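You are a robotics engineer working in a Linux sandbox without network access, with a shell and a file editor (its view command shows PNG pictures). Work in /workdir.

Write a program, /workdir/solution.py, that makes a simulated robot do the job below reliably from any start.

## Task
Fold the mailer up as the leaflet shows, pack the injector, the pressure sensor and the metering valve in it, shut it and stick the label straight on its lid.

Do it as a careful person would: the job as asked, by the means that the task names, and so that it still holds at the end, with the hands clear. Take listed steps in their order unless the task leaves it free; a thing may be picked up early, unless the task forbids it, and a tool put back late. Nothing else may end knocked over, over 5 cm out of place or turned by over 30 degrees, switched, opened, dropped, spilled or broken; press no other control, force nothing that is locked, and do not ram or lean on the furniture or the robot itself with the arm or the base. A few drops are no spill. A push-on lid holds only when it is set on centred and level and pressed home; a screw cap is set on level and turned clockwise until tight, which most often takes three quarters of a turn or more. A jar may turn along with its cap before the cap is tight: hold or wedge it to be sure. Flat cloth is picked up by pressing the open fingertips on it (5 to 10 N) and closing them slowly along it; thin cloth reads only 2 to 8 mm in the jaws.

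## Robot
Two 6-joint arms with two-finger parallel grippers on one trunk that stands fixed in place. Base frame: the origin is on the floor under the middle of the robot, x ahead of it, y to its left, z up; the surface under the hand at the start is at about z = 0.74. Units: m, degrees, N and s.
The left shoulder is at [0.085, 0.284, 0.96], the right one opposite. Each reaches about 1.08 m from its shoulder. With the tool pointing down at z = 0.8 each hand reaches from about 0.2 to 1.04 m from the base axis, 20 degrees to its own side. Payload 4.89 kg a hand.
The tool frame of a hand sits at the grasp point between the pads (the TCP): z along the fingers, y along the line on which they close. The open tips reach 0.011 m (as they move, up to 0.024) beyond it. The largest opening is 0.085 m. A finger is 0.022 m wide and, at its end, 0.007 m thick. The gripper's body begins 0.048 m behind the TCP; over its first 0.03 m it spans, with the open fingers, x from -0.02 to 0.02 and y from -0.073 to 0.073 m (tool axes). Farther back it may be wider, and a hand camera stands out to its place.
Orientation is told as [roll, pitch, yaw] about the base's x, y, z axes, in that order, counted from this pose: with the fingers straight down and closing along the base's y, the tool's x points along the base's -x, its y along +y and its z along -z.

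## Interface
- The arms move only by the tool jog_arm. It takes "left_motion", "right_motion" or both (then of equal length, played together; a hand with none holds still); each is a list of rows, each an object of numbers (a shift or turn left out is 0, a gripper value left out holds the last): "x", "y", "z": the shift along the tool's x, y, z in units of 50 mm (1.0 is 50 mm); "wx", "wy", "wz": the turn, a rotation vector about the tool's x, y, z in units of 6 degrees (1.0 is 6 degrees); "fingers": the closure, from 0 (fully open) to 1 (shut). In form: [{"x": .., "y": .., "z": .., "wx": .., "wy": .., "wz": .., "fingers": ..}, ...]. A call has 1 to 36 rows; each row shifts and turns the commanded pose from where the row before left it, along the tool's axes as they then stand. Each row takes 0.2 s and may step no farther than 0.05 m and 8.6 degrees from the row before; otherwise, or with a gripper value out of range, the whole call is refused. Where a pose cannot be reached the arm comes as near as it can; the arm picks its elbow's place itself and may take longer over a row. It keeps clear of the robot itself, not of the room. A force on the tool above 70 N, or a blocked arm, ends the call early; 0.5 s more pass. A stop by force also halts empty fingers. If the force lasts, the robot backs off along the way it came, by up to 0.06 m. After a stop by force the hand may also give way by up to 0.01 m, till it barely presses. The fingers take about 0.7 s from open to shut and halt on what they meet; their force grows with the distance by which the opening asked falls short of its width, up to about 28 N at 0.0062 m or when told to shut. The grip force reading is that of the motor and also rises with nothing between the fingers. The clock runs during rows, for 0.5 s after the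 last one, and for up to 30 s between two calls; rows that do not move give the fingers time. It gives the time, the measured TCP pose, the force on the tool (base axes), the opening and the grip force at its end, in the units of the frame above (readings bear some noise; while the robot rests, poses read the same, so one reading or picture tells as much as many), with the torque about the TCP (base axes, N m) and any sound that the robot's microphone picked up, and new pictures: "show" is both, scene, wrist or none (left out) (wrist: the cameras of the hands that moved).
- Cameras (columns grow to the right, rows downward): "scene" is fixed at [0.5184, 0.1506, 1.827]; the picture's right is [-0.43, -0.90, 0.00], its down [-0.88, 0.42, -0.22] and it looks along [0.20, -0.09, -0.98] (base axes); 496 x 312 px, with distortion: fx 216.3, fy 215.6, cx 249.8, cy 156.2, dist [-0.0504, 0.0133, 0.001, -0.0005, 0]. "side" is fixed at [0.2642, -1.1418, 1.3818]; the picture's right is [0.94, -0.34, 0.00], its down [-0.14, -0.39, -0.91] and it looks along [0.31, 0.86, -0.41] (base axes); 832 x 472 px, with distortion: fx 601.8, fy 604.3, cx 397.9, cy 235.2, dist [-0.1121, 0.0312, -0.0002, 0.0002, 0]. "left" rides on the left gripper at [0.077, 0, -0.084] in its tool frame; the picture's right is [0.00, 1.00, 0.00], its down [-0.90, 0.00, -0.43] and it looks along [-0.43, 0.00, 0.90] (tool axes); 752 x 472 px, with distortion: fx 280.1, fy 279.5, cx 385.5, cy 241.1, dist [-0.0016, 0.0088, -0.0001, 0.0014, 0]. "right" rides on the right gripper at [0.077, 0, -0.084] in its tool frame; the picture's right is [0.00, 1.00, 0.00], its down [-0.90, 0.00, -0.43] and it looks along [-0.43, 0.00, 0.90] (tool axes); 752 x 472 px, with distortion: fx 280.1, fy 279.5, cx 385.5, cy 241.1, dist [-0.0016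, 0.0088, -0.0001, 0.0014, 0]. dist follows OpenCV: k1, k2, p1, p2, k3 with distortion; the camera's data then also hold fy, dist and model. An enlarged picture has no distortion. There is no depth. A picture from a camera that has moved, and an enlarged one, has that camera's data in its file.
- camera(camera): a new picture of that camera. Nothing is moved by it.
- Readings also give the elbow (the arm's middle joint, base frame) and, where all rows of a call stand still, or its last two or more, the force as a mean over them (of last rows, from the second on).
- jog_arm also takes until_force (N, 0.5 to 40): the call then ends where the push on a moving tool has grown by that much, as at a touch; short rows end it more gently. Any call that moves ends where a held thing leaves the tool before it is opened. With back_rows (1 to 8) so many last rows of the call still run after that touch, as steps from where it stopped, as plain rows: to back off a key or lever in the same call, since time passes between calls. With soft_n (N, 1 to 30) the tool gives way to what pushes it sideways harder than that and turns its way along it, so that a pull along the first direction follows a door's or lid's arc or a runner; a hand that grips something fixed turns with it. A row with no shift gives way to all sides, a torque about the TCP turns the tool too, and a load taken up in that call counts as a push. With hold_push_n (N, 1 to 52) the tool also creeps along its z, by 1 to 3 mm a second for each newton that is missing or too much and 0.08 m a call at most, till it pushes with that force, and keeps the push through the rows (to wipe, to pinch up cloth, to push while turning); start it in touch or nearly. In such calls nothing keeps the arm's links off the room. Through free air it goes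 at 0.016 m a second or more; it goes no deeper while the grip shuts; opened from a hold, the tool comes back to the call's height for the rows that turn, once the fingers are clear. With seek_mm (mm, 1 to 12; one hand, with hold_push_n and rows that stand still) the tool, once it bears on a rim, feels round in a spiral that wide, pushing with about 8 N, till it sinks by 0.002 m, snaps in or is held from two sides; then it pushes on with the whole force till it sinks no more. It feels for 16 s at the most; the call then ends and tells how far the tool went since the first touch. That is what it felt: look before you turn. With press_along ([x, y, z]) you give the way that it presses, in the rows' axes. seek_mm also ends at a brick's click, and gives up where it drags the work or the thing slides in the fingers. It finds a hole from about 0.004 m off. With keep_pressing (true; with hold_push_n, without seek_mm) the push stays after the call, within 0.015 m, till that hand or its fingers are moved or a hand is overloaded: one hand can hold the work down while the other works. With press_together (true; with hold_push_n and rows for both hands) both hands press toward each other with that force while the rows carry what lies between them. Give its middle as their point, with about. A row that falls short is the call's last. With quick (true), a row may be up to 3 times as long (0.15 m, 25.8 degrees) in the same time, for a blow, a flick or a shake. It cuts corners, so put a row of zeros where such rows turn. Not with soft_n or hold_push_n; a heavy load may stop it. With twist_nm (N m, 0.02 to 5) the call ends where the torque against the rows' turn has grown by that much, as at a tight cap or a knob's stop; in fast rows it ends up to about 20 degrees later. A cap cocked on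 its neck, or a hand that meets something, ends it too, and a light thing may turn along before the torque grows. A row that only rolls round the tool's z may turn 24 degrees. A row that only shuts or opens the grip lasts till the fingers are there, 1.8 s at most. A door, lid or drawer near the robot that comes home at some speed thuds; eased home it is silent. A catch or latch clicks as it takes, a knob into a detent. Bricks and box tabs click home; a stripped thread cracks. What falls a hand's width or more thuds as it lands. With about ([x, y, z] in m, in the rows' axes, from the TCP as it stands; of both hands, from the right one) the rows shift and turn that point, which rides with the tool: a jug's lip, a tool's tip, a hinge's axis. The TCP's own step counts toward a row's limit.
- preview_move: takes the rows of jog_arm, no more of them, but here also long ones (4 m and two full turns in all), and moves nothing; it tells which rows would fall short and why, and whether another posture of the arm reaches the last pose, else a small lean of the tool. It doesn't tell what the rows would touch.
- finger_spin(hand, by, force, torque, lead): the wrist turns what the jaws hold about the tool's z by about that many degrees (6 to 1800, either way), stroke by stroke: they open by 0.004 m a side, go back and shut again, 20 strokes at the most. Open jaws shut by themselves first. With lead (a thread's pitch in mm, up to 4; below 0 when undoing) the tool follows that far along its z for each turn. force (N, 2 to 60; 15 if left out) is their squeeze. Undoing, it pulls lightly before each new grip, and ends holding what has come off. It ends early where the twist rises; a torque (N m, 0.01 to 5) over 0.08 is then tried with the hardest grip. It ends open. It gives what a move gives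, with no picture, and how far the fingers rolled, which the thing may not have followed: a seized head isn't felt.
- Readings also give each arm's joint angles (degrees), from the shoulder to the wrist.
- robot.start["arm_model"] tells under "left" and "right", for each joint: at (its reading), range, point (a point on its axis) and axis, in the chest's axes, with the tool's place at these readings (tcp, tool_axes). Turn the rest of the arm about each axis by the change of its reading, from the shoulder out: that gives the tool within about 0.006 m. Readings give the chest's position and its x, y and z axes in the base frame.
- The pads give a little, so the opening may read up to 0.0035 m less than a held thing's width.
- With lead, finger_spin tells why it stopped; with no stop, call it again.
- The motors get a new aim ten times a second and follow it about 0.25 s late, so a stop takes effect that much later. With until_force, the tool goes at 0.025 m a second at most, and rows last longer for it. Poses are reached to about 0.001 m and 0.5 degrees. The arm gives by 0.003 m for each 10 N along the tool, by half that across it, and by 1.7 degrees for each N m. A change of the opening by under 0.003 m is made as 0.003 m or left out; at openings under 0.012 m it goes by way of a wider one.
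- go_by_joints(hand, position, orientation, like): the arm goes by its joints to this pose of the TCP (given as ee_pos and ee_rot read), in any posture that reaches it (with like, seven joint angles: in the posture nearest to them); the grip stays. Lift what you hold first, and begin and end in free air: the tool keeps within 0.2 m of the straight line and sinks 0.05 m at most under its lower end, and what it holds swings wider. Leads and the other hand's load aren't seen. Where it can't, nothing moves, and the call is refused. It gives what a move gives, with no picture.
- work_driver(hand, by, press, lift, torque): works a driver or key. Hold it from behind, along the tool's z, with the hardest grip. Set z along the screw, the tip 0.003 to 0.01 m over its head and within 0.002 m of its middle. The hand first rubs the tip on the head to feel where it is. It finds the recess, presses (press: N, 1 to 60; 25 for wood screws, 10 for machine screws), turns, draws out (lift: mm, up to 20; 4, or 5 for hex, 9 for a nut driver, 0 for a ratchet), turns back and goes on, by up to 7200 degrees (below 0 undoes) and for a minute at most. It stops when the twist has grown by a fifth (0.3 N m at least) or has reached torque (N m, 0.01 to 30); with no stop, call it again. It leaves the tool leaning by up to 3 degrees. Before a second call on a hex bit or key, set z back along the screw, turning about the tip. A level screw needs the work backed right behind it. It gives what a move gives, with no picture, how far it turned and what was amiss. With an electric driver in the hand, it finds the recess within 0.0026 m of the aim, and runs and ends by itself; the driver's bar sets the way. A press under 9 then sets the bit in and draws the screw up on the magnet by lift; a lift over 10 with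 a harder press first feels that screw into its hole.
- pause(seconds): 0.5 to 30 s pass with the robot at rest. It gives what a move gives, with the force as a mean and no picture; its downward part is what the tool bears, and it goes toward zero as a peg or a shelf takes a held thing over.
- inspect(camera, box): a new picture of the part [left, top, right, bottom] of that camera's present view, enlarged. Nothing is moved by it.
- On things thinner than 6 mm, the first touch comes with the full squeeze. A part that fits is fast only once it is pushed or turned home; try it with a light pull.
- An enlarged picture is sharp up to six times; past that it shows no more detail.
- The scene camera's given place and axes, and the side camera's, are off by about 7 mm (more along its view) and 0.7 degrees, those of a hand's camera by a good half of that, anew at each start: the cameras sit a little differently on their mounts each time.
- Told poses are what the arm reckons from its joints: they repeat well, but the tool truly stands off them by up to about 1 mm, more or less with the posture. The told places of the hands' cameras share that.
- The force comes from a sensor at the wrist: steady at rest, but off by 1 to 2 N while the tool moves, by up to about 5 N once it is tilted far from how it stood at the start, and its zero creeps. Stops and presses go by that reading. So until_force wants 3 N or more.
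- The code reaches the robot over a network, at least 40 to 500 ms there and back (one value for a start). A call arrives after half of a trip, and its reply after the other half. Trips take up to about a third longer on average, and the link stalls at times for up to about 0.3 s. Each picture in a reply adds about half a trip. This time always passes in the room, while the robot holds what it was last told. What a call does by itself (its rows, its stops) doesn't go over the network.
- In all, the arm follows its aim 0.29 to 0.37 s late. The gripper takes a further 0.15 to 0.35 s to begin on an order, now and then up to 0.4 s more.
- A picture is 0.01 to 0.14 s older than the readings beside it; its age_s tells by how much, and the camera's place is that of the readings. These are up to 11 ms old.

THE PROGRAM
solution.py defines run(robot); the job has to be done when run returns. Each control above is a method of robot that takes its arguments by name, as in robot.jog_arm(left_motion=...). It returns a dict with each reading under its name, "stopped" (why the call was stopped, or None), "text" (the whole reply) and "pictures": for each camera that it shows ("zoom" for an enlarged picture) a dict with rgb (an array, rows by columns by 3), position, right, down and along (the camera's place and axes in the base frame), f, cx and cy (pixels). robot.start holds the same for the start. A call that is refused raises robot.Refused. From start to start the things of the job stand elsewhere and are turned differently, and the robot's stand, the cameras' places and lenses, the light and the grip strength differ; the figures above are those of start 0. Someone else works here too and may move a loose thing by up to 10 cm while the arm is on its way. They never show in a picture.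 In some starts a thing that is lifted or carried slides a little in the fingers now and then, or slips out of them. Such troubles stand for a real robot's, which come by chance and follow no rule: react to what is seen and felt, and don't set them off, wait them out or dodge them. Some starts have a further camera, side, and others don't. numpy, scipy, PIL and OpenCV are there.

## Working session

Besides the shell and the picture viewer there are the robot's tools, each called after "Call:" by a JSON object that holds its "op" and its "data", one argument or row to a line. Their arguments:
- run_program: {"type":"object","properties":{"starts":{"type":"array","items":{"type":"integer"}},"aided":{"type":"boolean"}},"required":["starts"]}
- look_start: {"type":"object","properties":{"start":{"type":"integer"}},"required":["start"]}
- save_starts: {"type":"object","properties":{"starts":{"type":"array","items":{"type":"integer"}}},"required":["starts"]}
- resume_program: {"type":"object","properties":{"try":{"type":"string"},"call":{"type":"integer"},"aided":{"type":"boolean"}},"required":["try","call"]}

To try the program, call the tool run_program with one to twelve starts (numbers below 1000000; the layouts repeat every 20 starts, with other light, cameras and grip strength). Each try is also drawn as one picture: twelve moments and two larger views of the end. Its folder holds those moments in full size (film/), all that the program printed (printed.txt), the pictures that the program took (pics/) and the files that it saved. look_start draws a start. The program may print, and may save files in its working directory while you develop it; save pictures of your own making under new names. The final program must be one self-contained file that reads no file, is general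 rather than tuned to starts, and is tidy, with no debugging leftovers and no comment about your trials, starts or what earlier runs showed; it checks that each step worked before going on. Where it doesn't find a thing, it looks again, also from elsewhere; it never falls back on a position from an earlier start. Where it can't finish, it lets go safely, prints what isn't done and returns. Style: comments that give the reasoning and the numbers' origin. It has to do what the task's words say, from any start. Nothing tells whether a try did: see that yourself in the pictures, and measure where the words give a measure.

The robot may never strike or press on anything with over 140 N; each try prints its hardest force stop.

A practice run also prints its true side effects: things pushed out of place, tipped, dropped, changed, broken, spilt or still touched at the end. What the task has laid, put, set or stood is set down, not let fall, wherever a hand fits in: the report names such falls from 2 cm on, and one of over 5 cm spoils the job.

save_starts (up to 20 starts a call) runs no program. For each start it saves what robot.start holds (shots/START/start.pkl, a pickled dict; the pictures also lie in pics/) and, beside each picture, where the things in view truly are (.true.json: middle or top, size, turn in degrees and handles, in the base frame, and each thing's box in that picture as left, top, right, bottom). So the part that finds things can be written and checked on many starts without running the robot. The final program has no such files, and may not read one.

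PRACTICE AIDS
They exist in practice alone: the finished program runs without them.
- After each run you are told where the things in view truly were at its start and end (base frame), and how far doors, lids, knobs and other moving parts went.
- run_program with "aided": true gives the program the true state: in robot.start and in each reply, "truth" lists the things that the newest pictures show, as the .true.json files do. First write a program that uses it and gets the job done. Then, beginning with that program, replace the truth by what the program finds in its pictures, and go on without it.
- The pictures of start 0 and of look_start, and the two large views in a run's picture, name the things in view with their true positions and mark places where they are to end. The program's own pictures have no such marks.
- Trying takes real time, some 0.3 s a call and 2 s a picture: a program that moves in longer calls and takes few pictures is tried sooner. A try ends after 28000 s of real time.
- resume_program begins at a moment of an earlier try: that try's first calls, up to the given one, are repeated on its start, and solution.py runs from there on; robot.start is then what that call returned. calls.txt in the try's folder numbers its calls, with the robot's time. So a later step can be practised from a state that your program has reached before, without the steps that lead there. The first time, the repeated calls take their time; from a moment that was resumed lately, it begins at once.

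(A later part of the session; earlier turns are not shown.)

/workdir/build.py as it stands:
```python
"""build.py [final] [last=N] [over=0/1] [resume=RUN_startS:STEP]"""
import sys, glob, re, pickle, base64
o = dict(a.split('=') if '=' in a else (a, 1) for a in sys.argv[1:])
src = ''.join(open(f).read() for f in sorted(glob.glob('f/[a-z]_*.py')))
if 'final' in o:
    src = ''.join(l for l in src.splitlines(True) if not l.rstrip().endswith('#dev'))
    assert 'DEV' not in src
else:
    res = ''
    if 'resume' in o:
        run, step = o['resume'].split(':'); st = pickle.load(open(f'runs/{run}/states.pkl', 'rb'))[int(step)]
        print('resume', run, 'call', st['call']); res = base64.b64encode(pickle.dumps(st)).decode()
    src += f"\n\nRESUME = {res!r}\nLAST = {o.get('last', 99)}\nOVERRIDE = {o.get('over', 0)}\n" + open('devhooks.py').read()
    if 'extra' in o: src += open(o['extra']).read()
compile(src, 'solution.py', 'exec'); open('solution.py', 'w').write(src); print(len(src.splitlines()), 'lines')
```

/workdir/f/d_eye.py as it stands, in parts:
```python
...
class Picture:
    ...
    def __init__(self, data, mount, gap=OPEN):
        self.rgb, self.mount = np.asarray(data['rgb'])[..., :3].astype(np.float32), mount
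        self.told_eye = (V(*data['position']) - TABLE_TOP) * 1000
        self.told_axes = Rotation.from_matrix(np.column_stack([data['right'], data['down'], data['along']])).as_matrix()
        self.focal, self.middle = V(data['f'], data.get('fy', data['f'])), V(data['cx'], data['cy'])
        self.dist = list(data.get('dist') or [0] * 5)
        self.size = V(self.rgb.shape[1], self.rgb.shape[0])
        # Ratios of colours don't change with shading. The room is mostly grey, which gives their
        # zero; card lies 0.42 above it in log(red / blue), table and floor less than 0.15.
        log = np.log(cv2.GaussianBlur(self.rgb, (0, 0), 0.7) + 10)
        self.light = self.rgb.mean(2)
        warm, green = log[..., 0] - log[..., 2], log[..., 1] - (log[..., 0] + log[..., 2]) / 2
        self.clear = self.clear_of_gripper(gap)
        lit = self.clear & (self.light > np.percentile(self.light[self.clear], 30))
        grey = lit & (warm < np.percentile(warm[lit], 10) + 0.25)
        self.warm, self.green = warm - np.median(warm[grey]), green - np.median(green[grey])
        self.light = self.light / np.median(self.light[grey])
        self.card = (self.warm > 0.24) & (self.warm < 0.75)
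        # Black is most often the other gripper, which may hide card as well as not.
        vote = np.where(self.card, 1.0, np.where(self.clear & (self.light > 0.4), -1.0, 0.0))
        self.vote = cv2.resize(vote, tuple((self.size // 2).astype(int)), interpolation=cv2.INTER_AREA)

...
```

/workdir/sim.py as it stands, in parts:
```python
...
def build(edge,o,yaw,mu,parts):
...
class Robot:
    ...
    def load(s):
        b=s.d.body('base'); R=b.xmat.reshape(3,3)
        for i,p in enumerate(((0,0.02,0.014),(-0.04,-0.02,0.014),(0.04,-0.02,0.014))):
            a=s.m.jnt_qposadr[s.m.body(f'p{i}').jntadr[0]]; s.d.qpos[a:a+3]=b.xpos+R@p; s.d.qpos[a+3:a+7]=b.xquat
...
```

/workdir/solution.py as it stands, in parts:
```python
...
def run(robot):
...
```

```bash
cd /workdir && sed -i "s/self.dist = list(data.get('dist') or \[0\] \* 5)/self.dist = data['dist']/" f/d_eye.py && python3 build.py over=1 && python3 dry.py && grep -c . /tmp/dry/log.txt && sed -n 1,40p kin.py; cat runs/050_start0/pics/002_left.json | head -c 900
```

```text
1581 lines
Done.
time 446.5000000000001 calls 254 pics 51
268
import pickle, numpy as np, math
from scipy.spatial.transform import Rotation as Rot
exec(open('/workdir/src/lib.py').read())
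M=pickle.load(open('/workdir/shots/0/start.pkl','rb'))['arm_model']
IDX=[0,1,3,4,5,6]
def rm(a,t):
    K=np.array([[0,-a[2],a[1]],[a[2],0,-a[0]],[-a[1],a[0],0]]); return np.eye(3)+math.sin(t)*K+(1-math.cos(t))*K@K
def fk(h,q):
    m=M[h]; R=np.eye(3); t=np.zeros(3); pts=[];ax=[]
    for i,a in zip(IDX,q):
        w=np.array(m['axis'][i]); w/=np.linalg.norm(w); p=np.array(m['point'][i])
        pts.append(R@p+t+[0,0,0.96]); ax.append(R@w)
        Ri=rm(w,math.radians(a-m['at'][i])); t=R@(p-Ri@p)+t; R=R@Ri
    return R@np.array(m['tcp'])+t+[0,0,0.96], R@np.array(m['tool_axes']).T, np.array(pts), np.array(ax)
def ik(h,p,R,q=None,it=60):
    m=M[h]; q=np.array([m['at'][i] for i in IDX]) if q is None else np.array(q,float)
    lo,hi=np.array([m['range'][i] for i in IDX]).T
    for _ in range(it):
        p0,R0,pts,ax=fk(h,q)
        e=np.r_[p-p0,0.3*Rot.from_matrix(R@R0.T).as_rotvec()]
        if np.linalg.norm(e)<2e-4: break
        J=np.vstack([np.cross(ax,p0-pts).T,0.3*ax.T])
        d=np.degrees(np.linalg.solve(J.T@J+1e-4*np.eye(6),J.T@e)); d*=min(1,12/np.abs(d).max())
        q=np.clip(q+d,lo,hi)
    return q,np.linalg.norm(e)
if __name__=='__main__':
    print(ik('right',V(0.7606,-0.0498,0.9821),from_rpy(0.2,21,0.1)))
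    print(fk('right',[13.5,5.1,97.5,102.7,90,13.5])[2])
    for name,R in [('down',DOWN)]+[(f'pitch{p}',from_rpy(0,p,0)) for p in (60,45,30,15,-30,-60,-85)]+[(f'roll{r}',from_rpy(r,0,0)) for r in (30,60,85,-30,-60)]:
        print(name, np.round(R[:,2],2))
        for y in (-0.25,0,0.2):
            s=''
            for x in np.arange(0.5,0.96,0.05):
                q,e=ik('right',V(x,y,0.77),R); s+=f'{q[2]:5.0f}' if e<1e-3 else '    -'
            print('   y',y,s)
{"position": [0.4386, 0.1989, 1.2205], "right": [0.0485, 0.9942, -0.0964], "down": [0.7586, 0.0261, 0.651], "along": [0.6498, -0.1047, -0.7529], "f": 280.1, "cx": 385.5, "cy": 241.1, "fy": 279.5, "dist": [-0.0016, 0.0088, -0.0001, 0.0014, 0], "model": "radial", "age_s": 0.044}
```

Call:
{"op": "run_program", "data": {
  "starts": [0,3,5,9,10,14],
  "aided": true
}}

```text
start 0: the program ran to its end; ended at 143 s after 84 calls; force stops 0; side effects: none; picture: runs/051_start0/film.png
truly, at the start (base frame, m): mailer middle [0.696, -0.059, 0.741], turned -68.0 degrees; injector middle [0.6, 0.353, 0.75], turned -89.0 degrees; mailer inside top [0.699, -0.057, 0.743], turned -68.0 degrees; pressure sensor middle [0.658, 0.332, 0.752], turned -83.0 degrees; metering valve middle [0.841, 0.285, 0.751], turned 125.0 degrees; label middle [0.64, -0.403, 0.816], turned -81.0 degrees; mailer front wall middle [0.626, -0.087, 0.741], turned to 0.0 degrees (shut 90.0, open 0.0); mailer right front ear middle [0.673, -0.199, 0.741], turned to -0.0 degrees (shut 90.0, open 0.0); mailer left front ear middle [0.581, 0.025, 0.741], turned to -0.0 degrees (shut 90.0, open 0.0); mailer right outer wall middle [0.745, -0.179, 0.741], turned to -0.0 degrees (shut 90.0, open 0.0); mailer left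 inner wall middle [0.624, 0.116, 0.741], turned to 0.0 degrees (shut 90.0, open 0.0); mailer right wall top middle [0.756, -0.207, 0.741], turned to 0.0 degrees (shut 90.0, open 0.0); label feeder middle [0.692, -0.395, 0.777], turned -81.0 degrees; mailer right inner wall middle [0.767, -0.234, 0.741], turned to 0.0 degrees (shut 90.0, open 0.0); mailer left lid wing middle [0.792, 0.101, 0.741], turned to 0.0 degrees (shut 90.0, open 0.0); mailer left wall top middle [0.635, 0.089, 0.741], turned to -0.0 degrees (shut 90.0, open 0.0)
truly, at the end (base frame, m): mailer middle [0.518, 0.007, 0.741], turned -90.0 degrees; injector middle [0.582, 0.384, 0.75], turned -88.0 degrees; mailer inside top [0.522, 0.007, 0.743], turned -90.0 degrees; pressure sensor middle [0.658, 0.332, 0.752], turned -83.0 degrees; metering valve middle [0.841, 0.285, 0.751], turned 125.0 degrees; label middle [0.64, -0.403, 0.816], turned -81.0 degrees; mailer tuck flap middle [0.637, 0.008, 0.897], turned to 0.0 degrees (shut 90.0, open 0.0); mailer left lid wing middle [0.607, 0.118, 0.834], turned to 0.5 degrees (shut 90.0, open 0.0); mailer lid middle [0.608, 0.007, 0.833], turned to -0.5 degrees (shut 90.0, open 0.0); mailer back wall middle [0.578, 0.007, 0.766], turned to 66.2 degrees (shut 90.0, open 0.0); mailer left back ear middle [0.577, 0.128, 0.764], turned to -1.0 degrees (shut 90.0, open 0.0); mailer left outer wall middle [0.517, 0.137, 0.742], turned to 0.0 degrees (shut 90.0, open 0.0); mailer right lid wing middle [0.609, -0.104, 0.834], turned to 0.0 degrees (shut 90.0, open 0.0); mailer left wall top middle [0.517, 0.167, 0.742], turned to -0.1 degrees (shut 90.0, open 0.0); mailer left front ear middle [0.443, 0.128, 0.741], turned to 0.0 degrees (shut 90.0, open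 0.0); mailer front wall middle [0.443, 0.007, 0.741], turned to -0.2 degrees (shut 90.0, open 0.0)
truly, parts that move: mailer front wall turns from 90 (shut) to 0 (open) degrees: 0 at the start, -0.2 to 0 on the way, -0.2 at the end; mailer right front ear turns from 90 (shut) to 0 (open) degrees: -0 at the start, -0 to -0 on the way, 0 at the end; mailer left front ear turns from 90 (shut) to 0 (open) degrees: -0 at the start, -0 to -0 on the way, 0 at the end; mailer right outer wall turns from 90 (shut) to 0 (open) degrees: -0 at the start, -0 to 0.5 on the way, 0.1 at the end; mailer left inner wall turns from 90 (shut) to 0 (open) degrees: 0 at the start, 0 to 0.1 on the way, 0.1 at the end; mailer right wall top turns from 90 (shut) to 0 (open) degrees: 0 at the start, -0.2 to 0 on the way, -0.1 at the end; mailer right inner wall turns from 90 (shut) to 0 (open) degrees: 0 at the start, 0 to 0.2 on the way, 0 at the end; mailer left lid wing turns from 90 (shut) to 0 (open) degrees: 0 at the start, 0 to 0.6 on the way, 0.5 at the end
Not done (raise_front_wall): raise the front wall; fold in the right ears; fold in the left ears; raise the left end wall; raise the right end wall; roll in the right end wall; roll in the left end wall; fold in the left wing; fold in the right wing; fold in the tuck flap; pack the metering valve; pack the pressure sensor; pack the injector; shut the lid; stick on the label

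start 3: the program ran to its end; ended at 153 s after 94 calls; force stops 0; side effects: none; picture: runs/051_start3/film.png
truly, at the start (base frame, m): mailer middle [0.639, -0.01, 0.741], turned -90.0 degrees; injector middle [0.6, 0.29, 0.75], turned -108.0 degrees; mailer inside top [0.643, -0.01, 0.743], turned -90.0 degrees; pressure sensor middle [0.748, 0.36, 0.752], turned -87.0 degrees; metering valve middle [0.754, 0.174, 0.751], turned 171.0 degrees; label middle [0.682, -0.4, 0.816], turned -100.0 degrees; mailer right wall top middle [0.639, -0.17, 0.741], turned to 0.0 degrees (shut 90.0, open 0.0); mailer right front ear middle [0.565, -0.132, 0.741], turned to -0.0 degrees (shut 90.0, open 0.0); mailer right inner wall middle [0.64, -0.199, 0.741], turned to 0.0 degrees (shut 90.0, open 0.0); mailer right outer wall middle [0.639, -0.14, 0.741], turned to -0.0 degrees (shut 90.0, open 0.0); mailer right back ear middle [0.713, -0.131, 0.741], turned to 0.0 degrees (shut 90.0, open 0.0); mailer front wall middle [0.563, -0.011, 0.741], turned to 0.0 degrees (shut 90.0, open 0.0); mailer left inner wall middle [0.638, 0.178, 0.741], turned to 0.0 degrees (shut 90.0, open 0.0); mailer left wall top middle [0.638, 0.149, 0.741], turned to -0.0 degrees (shut 90.0, open 0.0); mailer right lid wing middle [0.789, -0.121, 0.741], turned to 0.0 degrees (shut 90.0, open 0.0); mailer back wall middle [0.714, -0.01, 0.741], turned to -0.0 degrees (shut 90.0, open 0.0)
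truly, at the end (base frame, m): mailer middle [0.517, -0.04, 0.741], turned -90.0 degrees; injector middle [0.597, 0.339, 0.75], turned -108.0 degrees; mailer inside top [0.521, -0.04, 0.743], turned -90.0 degrees; pressure sensor middle [0.748, 0.36, 0.752], turned -87.0 degrees; metering valve middle [0.815, 0.174, 0.751], turned 171.0 degrees; label middle [0.682, -0.4, 0.816], turned -100.0 degrees; mailer tuck flap middle [0.637, -0.04, 0.897], turned to 0.0 degrees (shut 90.0, open 0.0); mailer left lid wing middle [0.607, 0.071, 0.833], turned to 0.6 degrees (shut 90.0, open 0.0); mailer lid middle [0.607, -0.04, 0.833], turned to -0.4 degrees (shut 90.0, open 0.0); mailer back wall middle [0.577, -0.04, 0.766], turned to 65.7 degrees (shut 90.0, open 0.0); mailer left back ear middle [0.576, 0.081, 0.764], turned to -0.9 degrees (shut 90.0, open 0.0); mailer left outer wall middle [0.517, 0.09, 0.742], turned to 0.0 degrees (shut 90.0, open 0.0); mailer right lid wing middle [0.607, -0.151, 0.833], turned to 0.0 degrees (shut 90.0, open 0.0); mailer left wall top middle [0.517, 0.12, 0.742], turned to -0.1 degrees (shut 90.0, open 0.0); mailer front wall middle [0.441, -0.04, 0.741], turned to -0.2 degrees (shut 90.0, open 0.0); mailer left front ear middle [0.443, 0.081, 0.741], turned to 0.0 degrees (shut 90.0, open 0.0)
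truly, parts that move: mailer right wall top turns from 90 (shut) to 0 (open) degrees: 0 at the start, -0.1 to 0 on the way, -0.1 at the end; mailer right front ear turns from 90 (shut) to 0 (open) degrees: -0 at the start, -0 to -0 on the way, 0 at the end; mailer right inner wall turns from 90 (shut) to 0 (open) degrees: 0 at the start, 0 to 0.1 on the way, 0.1 at the end; mailer right outer wall turns from 90 (shut) to 0 (open) degrees: -0 at the start, -0 to -0 on the way, 0 at the end; mailer right back ear turns from 90 (shut) to 0 (open) degrees: 0 at the start, -0.9 to 0 on the way, -0.9 at the end; mailer front wall turns from 90 (shut) to 0 (open) degrees: 0 at the start, -0.2 to 0 on the way, -0.2 at the end; mailer left inner wall turns from 90 (shut) to 0 (open) degrees: 0 at the start, 0 to 0.1 on the way, 0 at the end; mailer left wall top turns from 90 (shut) to 0 (open) degrees: -0 at the start, -0.1 to -0 on the way, -0.1 at the end
Not done (raise_front_wall): raise the front wall; fold in the right ears; fold in the left ears; raise the left end wall; raise the right end wall; roll in the right end wall; roll in the left end wall; fold in the left wing; fold in the right wing; fold in the tuck flap; pack the metering valve; pack the pressure sensor; pack the injector; shut the lid; stick on the label

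start 5: the program ran to its end; ended at 244 s after 131 calls; force stops 0; side effects: none; picture: runs/051_start5/film.png
truly, at the start (base frame, m): mailer middle [0.689, -0.063, 0.741], turned 173.0 degrees; injector middle [0.571, 0.244, 0.75], turned -115.0 degrees; mailer inside top [0.689, -0.067, 0.743], turned 173.0 degrees; pressure sensor middle [0.728, 0.224, 0.752], turned -123.0 degrees; metering valve middle [0.842, 0.051, 0.751], turned 0.0 degrees; label middle [0.838, -0.481, 0.816], turned -83.0 degrees; mailer lid middle [0.67, -0.211, 0.741], turned to -0.0 degrees (shut 90.0, open 0.0); mailer tuck flap middle [0.661, -0.281, 0.741], turned to -0.0 degrees (shut 90.0, open 0.0); mailer back wall middle [0.68, -0.138, 0.741], turned to -0.0 degrees (shut 90.0, open 0.0); mailer left lid wing middle [0.78, -0.226, 0.741], turned to 0.0 degrees (shut 90.0, open 0.0); mailer right lid wing middle [0.56, -0.197, 0.741], turned to 0.0 degrees (shut 90.0, open 0.0); mailer left back ear middle [0.8, -0.152, 0.741], turned to 0.0 degrees (shut 90.0, open 0.0); mailer right back ear middle [0.56, -0.121, 0.741], turned to 0.0 degrees (shut 90.0, open 0.0); mailer left outer wall middle [0.818, -0.079, 0.741], turned to -0.0 degrees (shut 90.0, open 0.0); mailer right outer wall middle [0.56, -0.046, 0.741], turned to -0.0 degrees (shut 90.0, open 0.0); mailer left wall top middle [0.848, -0.083, 0.741], turned to -0.0 degrees (shut 90.0, open 0.0)
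truly, at the end (base frame, m): mailer middle [0.517, -0.048, 0.741], turned -92.0 degrees; injector middle [0.597, 0.322, 0.75], turned -115.0 degrees; mailer inside top [0.521, -0.049, 0.743], turned -92.0 degrees; pressure sensor middle [0.723, 0.276, 0.752], turned -126.0 degrees; metering valve middle [0.828, 0.129, 0.751], turned -4.0 degrees; label middle [0.838, -0.481, 0.816], turned -83.0 degrees; mailer tuck flap middle [0.632, -0.052, 0.899], turned to 0.0 degrees (shut 90.0, open 0.0); mailer left lid wing middle [0.608, 0.06, 0.835], turned to 0.4 degrees (shut 90.0, open 0.0); mailer lid middle [0.604, -0.051, 0.834], turned to -0.4 degrees (shut 90.0, open 0.0); mailer back wall middle [0.576, -0.05, 0.766], turned to 67.4 degrees (shut 90.0, open 0.0); mailer left back ear middle [0.579, 0.071, 0.764], turned to -0.9 degrees (shut 90.0, open 0.0); mailer left outer wall middle [0.52, 0.082, 0.742], turned to 0.0 degrees (shut 90.0, open 0.0); mailer right lid wing middle [0.601, -0.162, 0.834], turned to 0.0 degrees (shut 90.0, open 0.0); mailer left wall top middle [0.521, 0.111, 0.742], turned to -0.1 degrees (shut 90.0, open 0.0); mailer left front ear middle [0.446, 0.075, 0.741], turned to 0.0 degrees (shut 90.0, open 0.0); mailer front wall middle [0.441, -0.046, 0.741], turned to -0.2 degrees (shut 90.0, open 0.0)
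truly, parts that move: mailer lid turns from 90 (shut) to 0 (open) degrees: -0 at the start, -5.5 to 5.4 on the way, -0.4 at the end; mailer tuck flap turns from 90 (shut) to 0 (open) degrees: -0 at the start, -0 to -0 on the way, 0 at the end; mailer back wall turns from 90 (shut) to 0 (open) degrees: -0 at the start, -0.2 to 137.3 on the way, 67.4 at the end; mailer left lid wing turns from 90 (shut) to 0 (open) degrees: 0 at the start, 0 to 0.4 on the way, 0.4 at the end; mailer right lid wing turns from 90 (shut) to 0 (open) degrees: 0 at the start, 0 to 0 on the way, 0 at the end; mailer left back ear turns from 90 (shut) to 0 (open) degrees: 0 at the start, -4.7 to 0.1 on the way, -0.9 at the end; mailer right back ear turns from 90 (shut) to 0 (open) degrees: 0 at the start, -0.9 to 0.1 on the way, -0.9 at the end; mailer left outer wall turns from 90 (shut) to 0 (open) degrees: -0 at the start, -0.1 to 0.1 on the way, 0 at the end
Not done (raise_front_wall): raise the front wall; fold in the right ears; fold in the left ears; raise the left end wall; raise the right end wall; roll in the right end wall; roll in the left end wall; fold in the left wing; fold in the right wing; fold in the tuck flap; pack the metering valve; pack the pressure sensor; pack the injector; shut the lid; stick on the label

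start 9: the program ran to its end; ended at 188 s after 112 calls; force stops 0; side effects: none; picture: runs/051_start9/film.png
truly, at the start (base frame, m): mailer middle [0.644, 0.036, 0.741], turned -117.0 degrees; injector middle [0.598, 0.285, 0.75], turned -75.0 degrees; mailer inside top [0.647, 0.034, 0.743], turned -117.0 degrees; pressure sensor middle [0.676, 0.292, 0.752], turned -73.0 degrees; metering valve middle [0.779, 0.284, 0.751], turned -69.0 degrees; label middle [0.629, -0.345, 0.816], turned -52.0 degrees; mailer right inner wall middle [0.557, -0.132, 0.741], turned to 0.0 degrees (shut 90.0, open 0.0); mailer left inner wall middle [0.731, 0.203, 0.741], turned to 0.0 degrees (shut 90.0, open 0.0); mailer right wall top middle [0.57, -0.106, 0.741], turned to 0.0 degrees (shut 90.0, open 0.0); mailer right outer wall middle [0.584, -0.08, 0.741], turned to -0.0 degrees (shut 90.0, open 0.0); mailer left front ear middle [0.634, 0.177, 0.741], turned to -0.0 degrees (shut 90.0, open 0.0); mailer left wall top middle [0.717, 0.177, 0.741], turned to -0.0 degrees (shut 90.0, open 0.0); mailer right front ear middle [0.522, -0.038, 0.741], turned to -0.0 degrees (shut 90.0, open 0.0); mailer right back ear middle [0.654, -0.106, 0.741], turned to 0.0 degrees (shut 90.0, open 0.0); label feeder middle [0.67, -0.312, 0.777], turned -52.0 degrees; mailer left outer wall middle [0.704, 0.151, 0.741], turned to -0.0 degrees (shut 90.0, open 0.0)
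truly, at the end (base frame, m): mailer middle [0.516, 0.09, 0.741], turned -90.0 degrees; injector middle [0.597, 0.458, 0.75], turned -89.0 degrees; mailer inside top [0.52, 0.09, 0.743], turned -90.0 degrees; pressure sensor middle [0.68, 0.431, 0.752], turned -72.0 degrees; metering valve middle [0.814, 0.298, 0.751], turned -67.0 degrees; label middle [0.629, -0.345, 0.816], turned -52.0 degrees; mailer tuck flap middle [0.636, 0.089, 0.897], turned to 0.0 degrees (shut 90.0, open 0.0); mailer left lid wing middle [0.608, 0.2, 0.833], turned to 0.5 degrees (shut 90.0, open 0.0); mailer lid middle [0.607, 0.089, 0.833], turned to -0.4 degrees (shut 90.0, open 0.0); mailer back wall middle [0.576, 0.089, 0.766], turned to 65.8 degrees (shut 90.0, open 0.0); mailer left back ear middle [0.577, 0.21, 0.764], turned to -1.0 degrees (shut 90.0, open 0.0); mailer left outer wall middle [0.517, 0.22, 0.742], turned to 0.0 degrees (shut 90.0, open 0.0); mailer right lid wing middle [0.606, -0.022, 0.833], turned to 0.0 degrees (shut 90.0, open 0.0); mailer left wall top middle [0.518, 0.25, 0.742], turned to -0.1 degrees (shut 90.0, open 0.0); mailer left front ear middle [0.443, 0.211, 0.741], turned to 0.0 degrees (shut 90.0, open 0.0); mailer front wall middle [0.441, 0.09, 0.741], turned to -0.2 degrees (shut 90.0, open 0.0)
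truly, parts that move: mailer right inner wall turns from 90 (shut) to 0 (open) degrees: 0 at the start, 0 to 0.2 on the way, 0.1 at the end; mailer left inner wall turns from 90 (shut) to 0 (open) degrees: 0 at the start, 0 to 0.1 on the way, 0.1 at the end; mailer right wall top turns from 90 (shut) to 0 (open) degrees: 0 at the start, -0.1 to 0 on the way, -0.1 at the end; mailer right outer wall turns from 90 (shut) to 0 (open) degrees: -0 at the start, -0 to -0 on the way, 0 at the end; mailer left front ear turns from 90 (shut) to 0 (open) degrees: -0 at the start, -0 to -0 on the way, 0 at the end; mailer left wall top turns from 90 (shut) to 0 (open) degrees: -0 at the start, -0.1 to -0 on the way, -0.1 at the end; mailer right front ear turns from 90 (shut) to 0 (open) degrees: -0 at the start, -0 to -0 on the way, 0 at the end; mailer right back ear turns from 90 (shut) to 0 (open) degrees: 0 at the start, -1 to 0 on the way, -1 at the end
Not done (raise_front_wall): raise the front wall; fold in the right ears; fold in the left ears; raise the left end wall; raise the right end wall; roll in the right end wall; roll in the left end wall; fold in the left wing; fold in the right wing; fold in the tuck flap; pack the metering valve; pack the pressure sensor; pack the injector; shut the lid; stick on the label

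start 10: the program ran to its end; ended at 185 s after 94 calls; force stops 0; side effects: none; picture: runs/051_start10/film.png
truly, at the start (base frame, m): mailer middle [0.668, 0.059, 0.742], turned -91.0 degrees; injector middle [0.629, 0.309, 0.751], turned -85.0 degrees; mailer inside top [0.672, 0.059, 0.743], turned -91.0 degrees; pressure sensor middle [0.876, 0.312, 0.752], turned -126.0 degrees; metering valve middle [0.76, 0.317, 0.751], turned -41.0 degrees; label middle [0.813, -0.259, 0.816], turned -67.0 degrees; mailer right inner wall middle [0.663, -0.13, 0.742], turned to -0.0 degrees (shut 90.0, open 0.0); mailer right wall top middle [0.664, -0.101, 0.742], turned to -0.0 degrees (shut 90.0, open 0.0); mailer right outer wall middle [0.665, -0.071, 0.742], turned to 0.0 degrees (shut 90.0, open 0.0); mailer right front ear middle [0.591, -0.06, 0.741], turned to 0.0 degrees (shut 90.0, open 0.0); label feeder middle [0.862, -0.239, 0.777], turned -67.0 degrees; mailer left inner wall middle [0.673, 0.248, 0.741], turned to 0.0 degrees (shut 90.0, open 0.0); mailer right back ear middle [0.739, -0.064, 0.742], turned to -0.0 degrees (shut 90.0, open 0.0); mailer left front ear middle [0.597, 0.182, 0.742], turned to -0.0 degrees (shut 90.0, open 0.0); mailer left wall top middle [0.672, 0.219, 0.741], turned to -0.0 degrees (shut 90.0, open 0.0); mailer left outer wall middle [0.671, 0.189, 0.742], turned to -0.0 degrees (shut 90.0, open 0.0)
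truly, at the end (base frame, m): mailer middle [0.565, -0.001, 0.741], turned -90.0 degrees; injector middle [0.633, 0.367, 0.75], turned -90.0 degrees; mailer inside top [0.569, -0.001, 0.743], turned -90.0 degrees; pressure sensor middle [0.876, 0.312, 0.752], turned -126.0 degrees; metering valve middle [0.758, 0.342, 0.751], turned -42.0 degrees; label middle [0.813, -0.259, 0.816], turned -67.0 degrees; mailer tuck flap middle [0.681, -0.001, 0.899], turned to 0.5 degrees (shut 90.0, open 0.0); mailer left lid wing middle [0.654, 0.11, 0.834], turned to 0.5 degrees (shut 90.0, open 0.0); mailer lid middle [0.654, -0.001, 0.834], turned to -0.5 degrees (shut 90.0, open 0.0); mailer back wall middle [0.625, -0.001, 0.766], turned to 67.1 degrees (shut 90.0, open 0.0); mailer left back ear middle [0.625, 0.12, 0.764], turned to -1.1 degrees (shut 90.0, open 0.0); mailer left outer wall middle [0.566, 0.129, 0.742], turned to 0.0 degrees (shut 90.0, open 0.0); mailer right lid wing middle [0.653, -0.112, 0.834], turned to 0.0 degrees (shut 90.0, open 0.0); mailer left wall top middle [0.566, 0.159, 0.742], turned to -0.1 degrees (shut 90.0, open 0.0); mailer left front ear middle [0.492, 0.121, 0.741], turned to 0.0 degrees (shut 90.0, open 0.0); mailer front wall middle [0.49, 0.0, 0.741], turned to -0.1 degrees (shut 90.0, open 0.0)
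truly, parts that move: mailer right inner wall turns from 90 (shut) to 0 (open) degrees: -0 at the start, -0 to 0.1 on the way, 0.1 at the end; mailer right wall top turns from 90 (shut) to 0 (open) degrees: -0 at the start, -0.1 to -0 on the way, -0.1 at the end; mailer right outer wall turns from 90 (shut) to 0 (open) degrees: 0 at the start, 0 to 0 on the way, 0 at the end; mailer right front ear turns from 90 (shut) to 0 (open) degrees: 0 at the start, 0 to 0 on the way, 0 at the end; mailer left inner wall turns from 90 (shut) to 0 (open) degrees: 0 at the start, 0 to 0.1 on the way, 0.1 at the end; mailer right back ear turns from 90 (shut) to 0 (open) degrees: -0 at the start, -1.1 to -0 on the way, -1.1 at the end; mailer left front ear turns from 90 (shut) to 0 (open) degrees: -0 at the start, -0 to -0 on the way, 0 at the end; mailer left wall top turns from 90 (shut) to 0 (open) degrees: -0 at the start, -0.1 to -0 on the way, -0.1 at the end
Not done (raise_front_wall): raise the front wall; fold in the right ears; fold in the left ears; raise the left end wall; raise the right end wall; roll in the right end wall; roll in the left end wall; fold in the left wing; fold in the right wing; fold in the tuck flap; pack the metering valve; pack the pressure sensor; pack the injector; shut the lid; stick on the label

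start 14: the program ran to its end; ended at 208 s after 120 calls; force stops 0; side effects: none; picture: runs/051_start14/film.png
truly, at the start (base frame, m): mailer middle [0.715, -0.007, 0.741], turned -85.0 degrees; injector middle [0.649, 0.325, 0.75], turned -84.0 degrees; mailer inside top [0.719, -0.007, 0.743], turned -85.0 degrees; pressure sensor middle [0.802, 0.307, 0.752], turned -74.0 degrees; metering valve middle [0.89, 0.216, 0.751], turned -115.0 degrees; label middle [0.722, -0.403, 0.816], turned -114.0 degrees; mailer right front ear middle [0.651, -0.134, 0.741], turned to -0.0 degrees (shut 90.0, open 0.0); mailer right inner wall middle [0.73, -0.195, 0.741], turned to 0.0 degrees (shut 90.0, open 0.0); mailer right wall top middle [0.728, -0.167, 0.741], turned to 0.0 degrees (shut 90.0, open 0.0); mailer right outer wall middle [0.725, -0.137, 0.741], turned to -0.0 degrees (shut 90.0, open 0.0); mailer front wall middle [0.64, -0.013, 0.741], turned to 0.0 degrees (shut 90.0, open 0.0); mailer right back ear middle [0.798, -0.122, 0.741], turned to 0.0 degrees (shut 90.0, open 0.0); label feeder middle [0.77, -0.424, 0.777], turned -114.0 degrees; mailer left inner wall middle [0.7, 0.181, 0.741], turned to 0.0 degrees (shut 90.0, open 0.0); mailer left wall top middle [0.702, 0.152, 0.741], turned to -0.0 degrees (shut 90.0, open 0.0); mailer left outer wall middle [0.704, 0.122, 0.741], turned to -0.0 degrees (shut 90.0, open 0.0)
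truly, at the end (base frame, m): mailer middle [0.613, 0.009, 0.741], turned -91.0 degrees; injector middle [0.669, 0.382, 0.75], turned -85.0 degrees; mailer inside top [0.617, 0.009, 0.743], turned -91.0 degrees; pressure sensor middle [0.796, 0.34, 0.752], turned -76.0 degrees; metering valve middle [0.978, 0.198, 0.751], turned -105.0 degrees; label middle [0.722, -0.403, 0.816], turned -114.0 degrees; mailer tuck flap middle [0.734, 0.008, 0.896], turned to 0.3 degrees (shut 90.0, open 0.0); mailer left lid wing middle [0.706, 0.119, 0.833], turned to 0.3 degrees (shut 90.0, open 0.0); mailer lid middle [0.704, 0.008, 0.833], turned to -0.6 degrees (shut 90.0, open 0.0); mailer back wall middle [0.673, 0.009, 0.766], turned to 65.3 degrees (shut 90.0, open 0.0); mailer left back ear middle [0.672, 0.129, 0.765], turned to 7.9 degrees (shut 90.0, open 0.0); mailer left outer wall middle [0.615, 0.139, 0.741], turned to -0.0 degrees (shut 90.0, open 0.0); mailer right lid wing middle [0.703, -0.103, 0.833], turned to -0.0 degrees (shut 90.0, open 0.0); mailer front wall middle [0.538, 0.01, 0.741], turned to -0.1 degrees (shut 90.0, open 0.0); mailer left wall top middle [0.615, 0.169, 0.742], turned to 1.0 degrees (shut 90.0, open 0.0); mailer left front ear middle [0.541, 0.131, 0.741], turned to 0.0 degrees (shut 90.0, open 0.0)
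truly, parts that move: mailer right front ear turns from 90 (shut) to 0 (open) degrees: -0 at the start, -0 to -0 on the way, 0 at the end; mailer right inner wall turns from 90 (shut) to 0 (open) degrees: 0 at the start, 0 to 0.1 on the way, 0 at the end; mailer right wall top turns from 90 (shut) to 0 (open) degrees: 0 at the start, -0.1 to 0 on the way, -0 at the end; mailer right outer wall turns from 90 (shut) to 0 (open) degrees: -0 at the start, -0 to 0.8 on the way, 0.2 at the end; mailer front wall turns from 90 (shut) to 0 (open) degrees: 0 at the start, -0.1 to 0 on the way, -0.1 at the end; mailer right back ear turns from 90 (shut) to 0 (open) degrees: 0 at the start, -1.4 to 0 on the way, -1.4 at the end; mailer left inner wall turns from 90 (shut) to 0 (open) degrees: 0 at the start, 0 to 0.1 on the way, 0 at the end; mailer left wall top turns from 90 (shut) to 0 (open) degrees: -0 at the start, -0.1 to 1 on the way, 1 at the end
Not done (raise_front_wall): raise the front wall; fold in the right ears; fold in the left ears; raise the left end wall; raise the right end wall; roll in the right end wall; roll in the left end wall; fold in the left wing; fold in the right wing; fold in the tuck flap; pack the metering valve; pack the pressure sensor; pack the injector; shut the lid; stick on the label
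```

```bash
cd /workdir; sed -n '/step 1 /,$p' runs/051_start0/log.txt | cut -c1-220 | head -70; for s in 3 5 9 10 14; do grep -m2 -E "REFUSED|limit|blocked" runs/051_start$s/log.txt | cut -c1-260; done
```

```text
=== step 1 bring the blank to the table's edge call 17 t=27
# goal [515.  10.   0.] off [ 69. 181.   0.] route 19 way ['injector']
18 pick_up+12 t32 L[-1,1,0]e1g85 r[0,0,0]e1g85  (696 -59 -68 t0) 
19 pick_up+14 t34 L[-1,1,1]e1g60 r[0,0,0]e1g85  (696 -59 -68 t0) 
PART injector 0.63 port 1 [592. 354.] -88 truth [1.7 7.4] -1 tilt 12 z 10
21 pick_up+26 t36 L[0,0,0]e1g41 r[0,0,0]e1g85  (696 -59 -68 t0) 
22 pick_up+27 t38 L[0,0,0]e1g41 r[0,0,0]e1g85  (696 -59 -68 t0) 
23 pick_up+28 t41 L[0,0,1]e1g18 r[0,0,0]e1g85  (696 -59 -68 t0) 
24 pick_up+29 t43 L[0,1,-4]e0g18 r[0,0,0]e1g85  (696 -59 -68 t0) 
25 set_down+4 t45 L[0,0,-3]e1g18 r[0,0,0]e1g85  (696 -59 -68 t0) 
26 set_down+4 t47 L[0,0,-3]e7g18 r[0,0,0]e1g85  (696 -59 -68 t0) ['stopped in row 6 (left hand): the force on the tool changed by as much as was asked; the commanded pose now li']
27 set_down+8 t48 L[0,0,0]e0g25 r[0,0,0]e0g85  (696 -59 -68 t0) 
28 set_down+9 t50 L[-1,1,-1]e1g25 r[0,0,0]e0g85  (696 -59 -68 t0) 
29 find_parts+5 t54 L[-1,1,-2]e0g85 r[1,0,0]e0g85  (696 -59 -68 t0) 
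PART injector 0.78 port 1 [576. 383.] -89 truth [-0.8  6.5] 1 tilt 12 z 10
PART pressure sensor 0.71 port 1 [659. 332.] -83 truth [-0.1 -0.8] 0 tilt 8 z 12
PART metering valve 0.63 port 1 [843. 284.] 129 truth [1.7 1.3] -4 tilt 0 z 11
31 bring_to_edge+32 t56 L[1,0,1]e1g85 R[1,0,1]e0g85  (696 -59 -68 t0) 
LOOK [32, 33] (695.8 -59.3 292.1) err x-0.2 y-0.3 yaw+0.1
# goal [515.  10.   0.] off [ 69. 181.   0.] route 19 way []
# stroke 19 {-1: (-185, 25, 0), 1: (185, 25, 0)}
34 drag+5 t59 L[0,0,0]e2g0 R[0,0,1]e0g0  (696 -59 -68 t0) 
35 drag+6 t61 L[-4,2,14]e6g0 R[-3,0,12]e6g0  (696 -59 -68 t0) 
36 drag+7 t69 L[4,-3,15]e7g0 R[6,-3,15]e7g0  (542 -6 -86 t0) 
37 drag+7 t70 L[5,-2,15]e7g0 R[7,-3,15]e7g0  (533 -3 -87 t0) 
38 drag+8 t72 L[0,1,0]e1g0 R[0,0,0]e1g0  (531 -3 -87 t0) 
39 bring_to_edge+32 t74 L[0,1,0]e1g85 R[0,0,0]e1g85  (531 -3 -87 t0) 
LOOK [40, 41] (531.8 -2.9 -87.5) err x+0.8 y+0.1 yaw-0.5
# goal [515.  10.   0.] off [13. 17.  0.] route 2 way []
# stroke 2 {-1: (-185, 25, 0), 1: (185, 25, 0)}
42 drag+5 t77 L[0,0,0]e1g0 R[0,0,1]e1g0  (531 -3 -87 t0) 
43 drag+6 t78 L[-6,3,18]e6g0 R[-4,-1,18]e6g0  (531 -3 -87 t0) 
44 drag+7 t80 L[2,-5,14]e7g0 R[6,-3,16]e7g0  (520 6 -89 t0) 
45 drag+8 t82 L[0,0,-1]e1g0 R[0,0,0]e1g0  (519 7 -89 t0) 
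46 bring_to_edge+32 t84 L[0,0,0]e0g85 R[0,0,0]e1g85  (519 7 -89 t0) 
LOOK [47, 48] (519.4 7.1 -89.5) err x+0.4 y+0.1 yaw-0.5
# goal [515.  10.   0.] off [3. 4. 0.] route 1 way []
=== step 2 raise the back wall call 48 t=84
# try raise_back_wall
49 raise_back_wall+22 t87 L[0,0,1]e2g85 R[0,-2,2]e1g0  (519 7 -89 t0) 
50 raise_back_wall+23 t89 l[0,0,1]e2g85 R[0,-1,2]e0g0  (518 7 -89 t12) 
51 raise_back_wall+24 t90 L[0,0,0]e2g85 r[0,-1,2]e0g0  (518 7 -89 t12) 
52 raise_back_wall+25 t92 l[0,0,0]e2g85 R[0,-2,1]e1g0  (518 7 -90 t5) 
53 astride+3 t94 l[0,0,0]e2g85 R[1,-3,2]e1g85  (518 7 -90 t5) 
54 astride+4 t95 l[0,0,0]e1g85 R[1,-4,20]e6g86 bw=5 lid=3 (518 7 -90 t0) 
55 astride+5 t97 l[0,0,0]e1g85 R[1,-5,27]e6g86 bw=5 lid=3 (518 7 -90 t0) 
56 raise_back_wall+27 t102 L[1,0,-1]e2g0 r[1,-5,29]e6g86 bw=85 lid=6 (518 7 -90 t0) 
57 raise_back_wall+28 t104 L[9,1,6]e5g0 r[0,-5,29]e6g86 bw=137 lbe=-4 lid=-5 (518 7 -90 t0) 
58 raise_back_wall+29 t108 L[0,1,0]e1g0 r[2,-6,27]e6g86 bw=66 (518 7 -90 t0) 
59 raise_back_wall+30 t110 l[0,1,0]e2g0 R[0,-3,2]e11g85 bw=66 (518 7 -90 t0) 
60 raise_back_wall+30 t111 l[0,1,0]e2g0 R[1,-3,2]e1g85 bw=66 (518 7 -90 t0) 
61 look+5 t113 L[0,0,1]e1g0 R[1,1,0]e1g85  (518 7 -90 t0) 
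LOOK [62, 63] (518.5 6.7 -89.8) err x+0.5 y-0.3 yaw+0.2
=== step 3 raise the front wall call 63 t=113
# try raise_front_wall
64 astride+3 t116 L[0,0,2]e1g85 r[1,1,0]e1g85 bw=66 (518 7 -90 t0) 
65 astride+4 t117 L[-3,2,20]e7g86 r[1,1,0]e1g85 bw=66 (518 7 -90 t0) 
66 astride+5 t119 L[-7,5,39]e6g86 r[1,1,1]e2g85 bw=66 (518 7 -90 t0) 
67 look+5 t120 l[-7,5,40]e6g86 R[1,1,1]e1g85 bw=66 (518 7 -90 t0) 
LOOK [68] (518.4 7.3 -89.7) err x+0.4 y+0.3 yaw+0.3
69 raise_front_wall+9 t123 l[-6,4,39]e6g86 R[1,-3,2]e140g0 bw=66 (518 7 -90 t0) ["right hand out of reach, approached as far as the arm can: row 9 (row 9: the arm would meet the robot's body; "]
70 raise_front_wall+11 t125 l[-6,4,39]e6g86 R[1,-3,2]e179g0 bw=66 (518 7 -90 t0) ["right hand out of reach, approached as far as the arm can: row 3 (row 3: the arm would meet the robot's body; "]
71 look+5 t126 l[-6,4,39]e6g86 R[1,-3,2]e296g0 bw=66 (518 7 -90 t0) ["right hand out of reach, approached as far as the arm can: row 1 (row 1: the arm would meet the robot's body; "]
LOOK [72] (515.1 4.8 -89.4) err x-2.9 y-2.2 yaw+0.6 OVERRIDE
# try raise_front_wall
73 raise_front_wall+9 t128 l[-6,3,40]e6g86 R[0,-3,2]e140g0 bw=66 (518 7 -90 t0) ["right hand out of reach, approached as far as the arm can: row 4 (row 4: the arm would meet the robot's body; "]
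74 raise_front_wall+11 t129 l[-6,4,39]e6g86 R[1,-3,2]e178g0 bw=66 (518 7 -90 t0) ["right hand out of reach, approached as far as the arm can: row 3 (row 3: the arm would meet the robot's body; "]
75 look+5 t130 l[-6,4,39]e6g86 R[1,-3,2]e293g0 bw=66 (518 7 -90 t0) ["right hand out of reach, approached as far as the arm can: row 1 (row 1: the arm would meet the robot's body; "]
LOOK [76] (514.2 2.9 -89.3) err x-3.8 y-4.1 yaw+0.7 OVERRIDE
# try raise_front_wall
```

```bash
cd /workdir && for s in 3 5 9 10 14; do echo "-- $s"; sed -n '/step 3 /,$p' runs/051_start$s/log.txt | sed -n 8,10p | cut -c1-230; done; grep -h "^# edge\|SLIP" runs/051_start*/log.txt; grep -h "^LOOK" runs/051_start*/log.txt | grep -c OVERRIDE; cat reach.py | head -40; python3 - <<'E'
import pickle
M=pickle.load(open('/workdir/shots/0/start.pkl','rb'))['arm_model']; print(M['right'])
E
```

```text
-- 3
79 raise_front_wall+9 t134 l[-7,6,40]e6g86 R[1,0,2]e141g0 bw=66 (516 -39 -90 t0) ["right hand out of reach, approached as far as the arm can: row 9 (row 9: the arm would meet the robot's body; "]
80 raise_front_wall+11 t135 l[-7,6,40]e6g86 R[0,0,2]e170g0 bw=66 (516 -39 -90 t0) ["right hand out of reach, approached as far as the arm can: row 2 (row 2: the arm would meet the robot's body; "]
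81 look+5 t136 l[-7,5,40]e6g86 R[1,0,2]e286g0 bw=66 (516 -39 -90 t0) ["right hand out of reach, approached as far as the arm can: row 1 (row 1: the arm would meet the robot's body; "]
-- 5
116 raise_front_wall+9 t223 l[-6,1,39]e6g86 R[1,0,0]e139g0 bw=67 (516 -48 -92 t0) ["right hand out of reach, approached as far as the arm can: row 9 (row 9: the arm would meet the robot's body; "]
117 raise_front_wall+11 t225 l[-6,1,39]e6g86 R[1,0,-1]e172g0 bw=67 (516 -48 -92 t0) ["right hand out of reach, approached as far as the arm can: row 2 (row 2: the arm would meet the robot's body; "]
118 look+5 t226 l[-6,1,38]e6g86 R[1,0,0]e288g0 bw=67 (516 -48 -92 t0) ["right hand out of reach, approached as far as the arm can: row 1 (row 1: the arm would meet the robot's body; "]
-- 9
97 raise_front_wall+9 t170 l[-5,2,40]e6g86 R[0,0,0]e138g0 bw=66 (516 90 -90 t0) ["right hand out of reach, approached as far as the arm can: row 9 (row 9: the arm would meet the robot's body; "]
98 raise_front_wall+11 t171 l[-5,3,40]e6g86 R[0,0,0]e192g0 bw=66 (516 90 -90 t0) ["right hand out of reach, approached as far as the arm can: row 3 (row 3: the arm would meet the robot's body; "]
99 look+5 t172 l[-5,3,40]e6g86 R[0,-1,0]e308g0 bw=66 (516 90 -90 t0) ["right hand out of reach, approached as far as the arm can: row 1 (row 1: the arm would meet the robot's body; "]
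-- 10
79 raise_front_wall+9 t162 l[-9,2,39]e7g85 R[1,0,-1]e141g0 bw=67 (565 0 -90 t0) ["right hand out of reach, approached as far as the arm can: row 9 (row 9: the arm would meet the robot's body; "]
80 raise_front_wall+11 t163 l[-8,3,39]e7g85 R[2,0,-2]e181g0 bw=67 (565 -1 -90 t0) ["right hand out of reach, approached as far as the arm can: row 3 (row 3: the arm would meet the robot's body; "]
81 look+5 t164 l[-9,3,39]e7g85 R[1,0,-1]e297g0 bw=67 (565 -1 -90 t0) ["right hand out of reach, approached as far as the arm can: row 1 (row 1: the arm would meet the robot's body; "]
-- 14
105 raise_front_wall+9 t190 l[-6,2,40]e6g86 R[0,1,2]e138g0 bw=65 lbe=8 (613 9 -91 t0) ["right hand out of reach, approached as far as the arm can: row 9 (row 9: the arm would meet the robot's body; "]
106 raise_front_wall+11 t191 l[-6,3,40]e6g86 R[0,1,2]e170g0 bw=65 lbe=8 (613 9 -91 t0) ["right hand out of reach, approached as far as the arm can: row 1 (row 1: the arm would meet the robot's body; "]
107 look+5 t192 l[-6,2,40]e6g86 R[0,1,2]e282g0 bw=65 lbe=8 (613 9 -91 t0) ["right hand out of reach, approached as far as the arm can: row 1 (row 1: the arm would meet the robot's body; "]
# edge 482 500.0 left 572.5 leaflet [980. -63.   0.] -90
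# edge 528 550.0 left 675.0 leaflet [977.  63.   0.] -92
# edge 570 600.3 left 572.5 leaflet [1056.   69.    0.] -90
# SLIP or miss metering valve
# edge 480 499.3 left 570.0 leaflet [944. -25.   0.] -92
# edge 492 499.9 left 472.5 leaflet [941. -27.   0.] -86
# edge 482 499.9 left 572.5 leaflet [983.  89.   0.] -88
15
import numpy as np, kin
from scipy.spatial.transform import Rotation as Rot
ns={}; exec(open('src/lib.py').read()+open('src/box.py').read()+open('src/walls.py').read()+open('src/roll.py').read()+open('src/lid.py').read(),ns); globals().update(ns)
def go(h,p,R,n=12):
    p0=np.array([0.6,0.25 if h=='left' else -0.25,1.0]); q=None; rv=Rot.from_matrix(kin.DOWN.T@R).as_rotvec(); worst=0
    for k in np.linspace(0,1,n):
        q,e=kin.ik(h,p0+(p-p0)*k,kin.DOWN@Rot.from_rotvec(rv*k).as_matrix(),q,40); worst=max(worst,e)
    return np.round(q).astype(int).tolist(),round(worst,3)
if __name__=='__main__':
  for x in (0.56,0.67,0.72):
    b=Frame((x,0.0),-90)
    for s in (-1,1):
      for lid,lean,spin in ((-12,55,90),(0,55,90),(-12,45,90),(-25,45,90),(0,55,-90)):
        p,R,_=b.at((s*70,60,105),rot('x',lid)@sided(s,0,lean,spin)); print(x,HAND[s],lid,lean,spin,go(HAND[s],p,R))
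      p,R,_=b.at((s*25,70,135),rot('x',105)@sided(s,0,20,90)); print(x,HAND[s],'tuck',go(HAND[s],p,R))
{'at': [13.49, 5.1, 0.0, 97.52, 102.66, 89.98, 13.54], 'range': [[-170.0, 170.0], [-95.0, 112.0], [0.0, 0.0], [2.0, 164.0], [-66.0, 273.0], [-170.0, 170.0], [-175.0, 175.0]], 'point': [[0.06, -0.42, 0.0], [0.0278, -0.2858, 0.0], [0.0278, -0.2858, 0.0], [0.0951, -0.4044, 0.4233], [0.4671, -0.3151, 0.3376], [0.4374, -0.1916, 0.3376], [0.5347, -0.1682, 0.2377]], 'axis': [[0.0, 0.0, 1.0], [-0.2333, 0.9724, 0.0], [0.0, 0.0, 0.0], [-0.2333, 0.9724, 0.0], [0.2333, -0.9724, 0.0], [-0.9724, -0.2333, -0.0006], [0.0005, 0.0005, -1.0]], 'slides': [False, False, False, False, False, False, False], 'tcp': [0.5348, -0.1682, 0.0956], 'tool_axes': [[-1.0, 0.0007, -0.0005], [0.0007, 1.0, 0.0005], [0.0005, 0.0005, -1.0]]}
```

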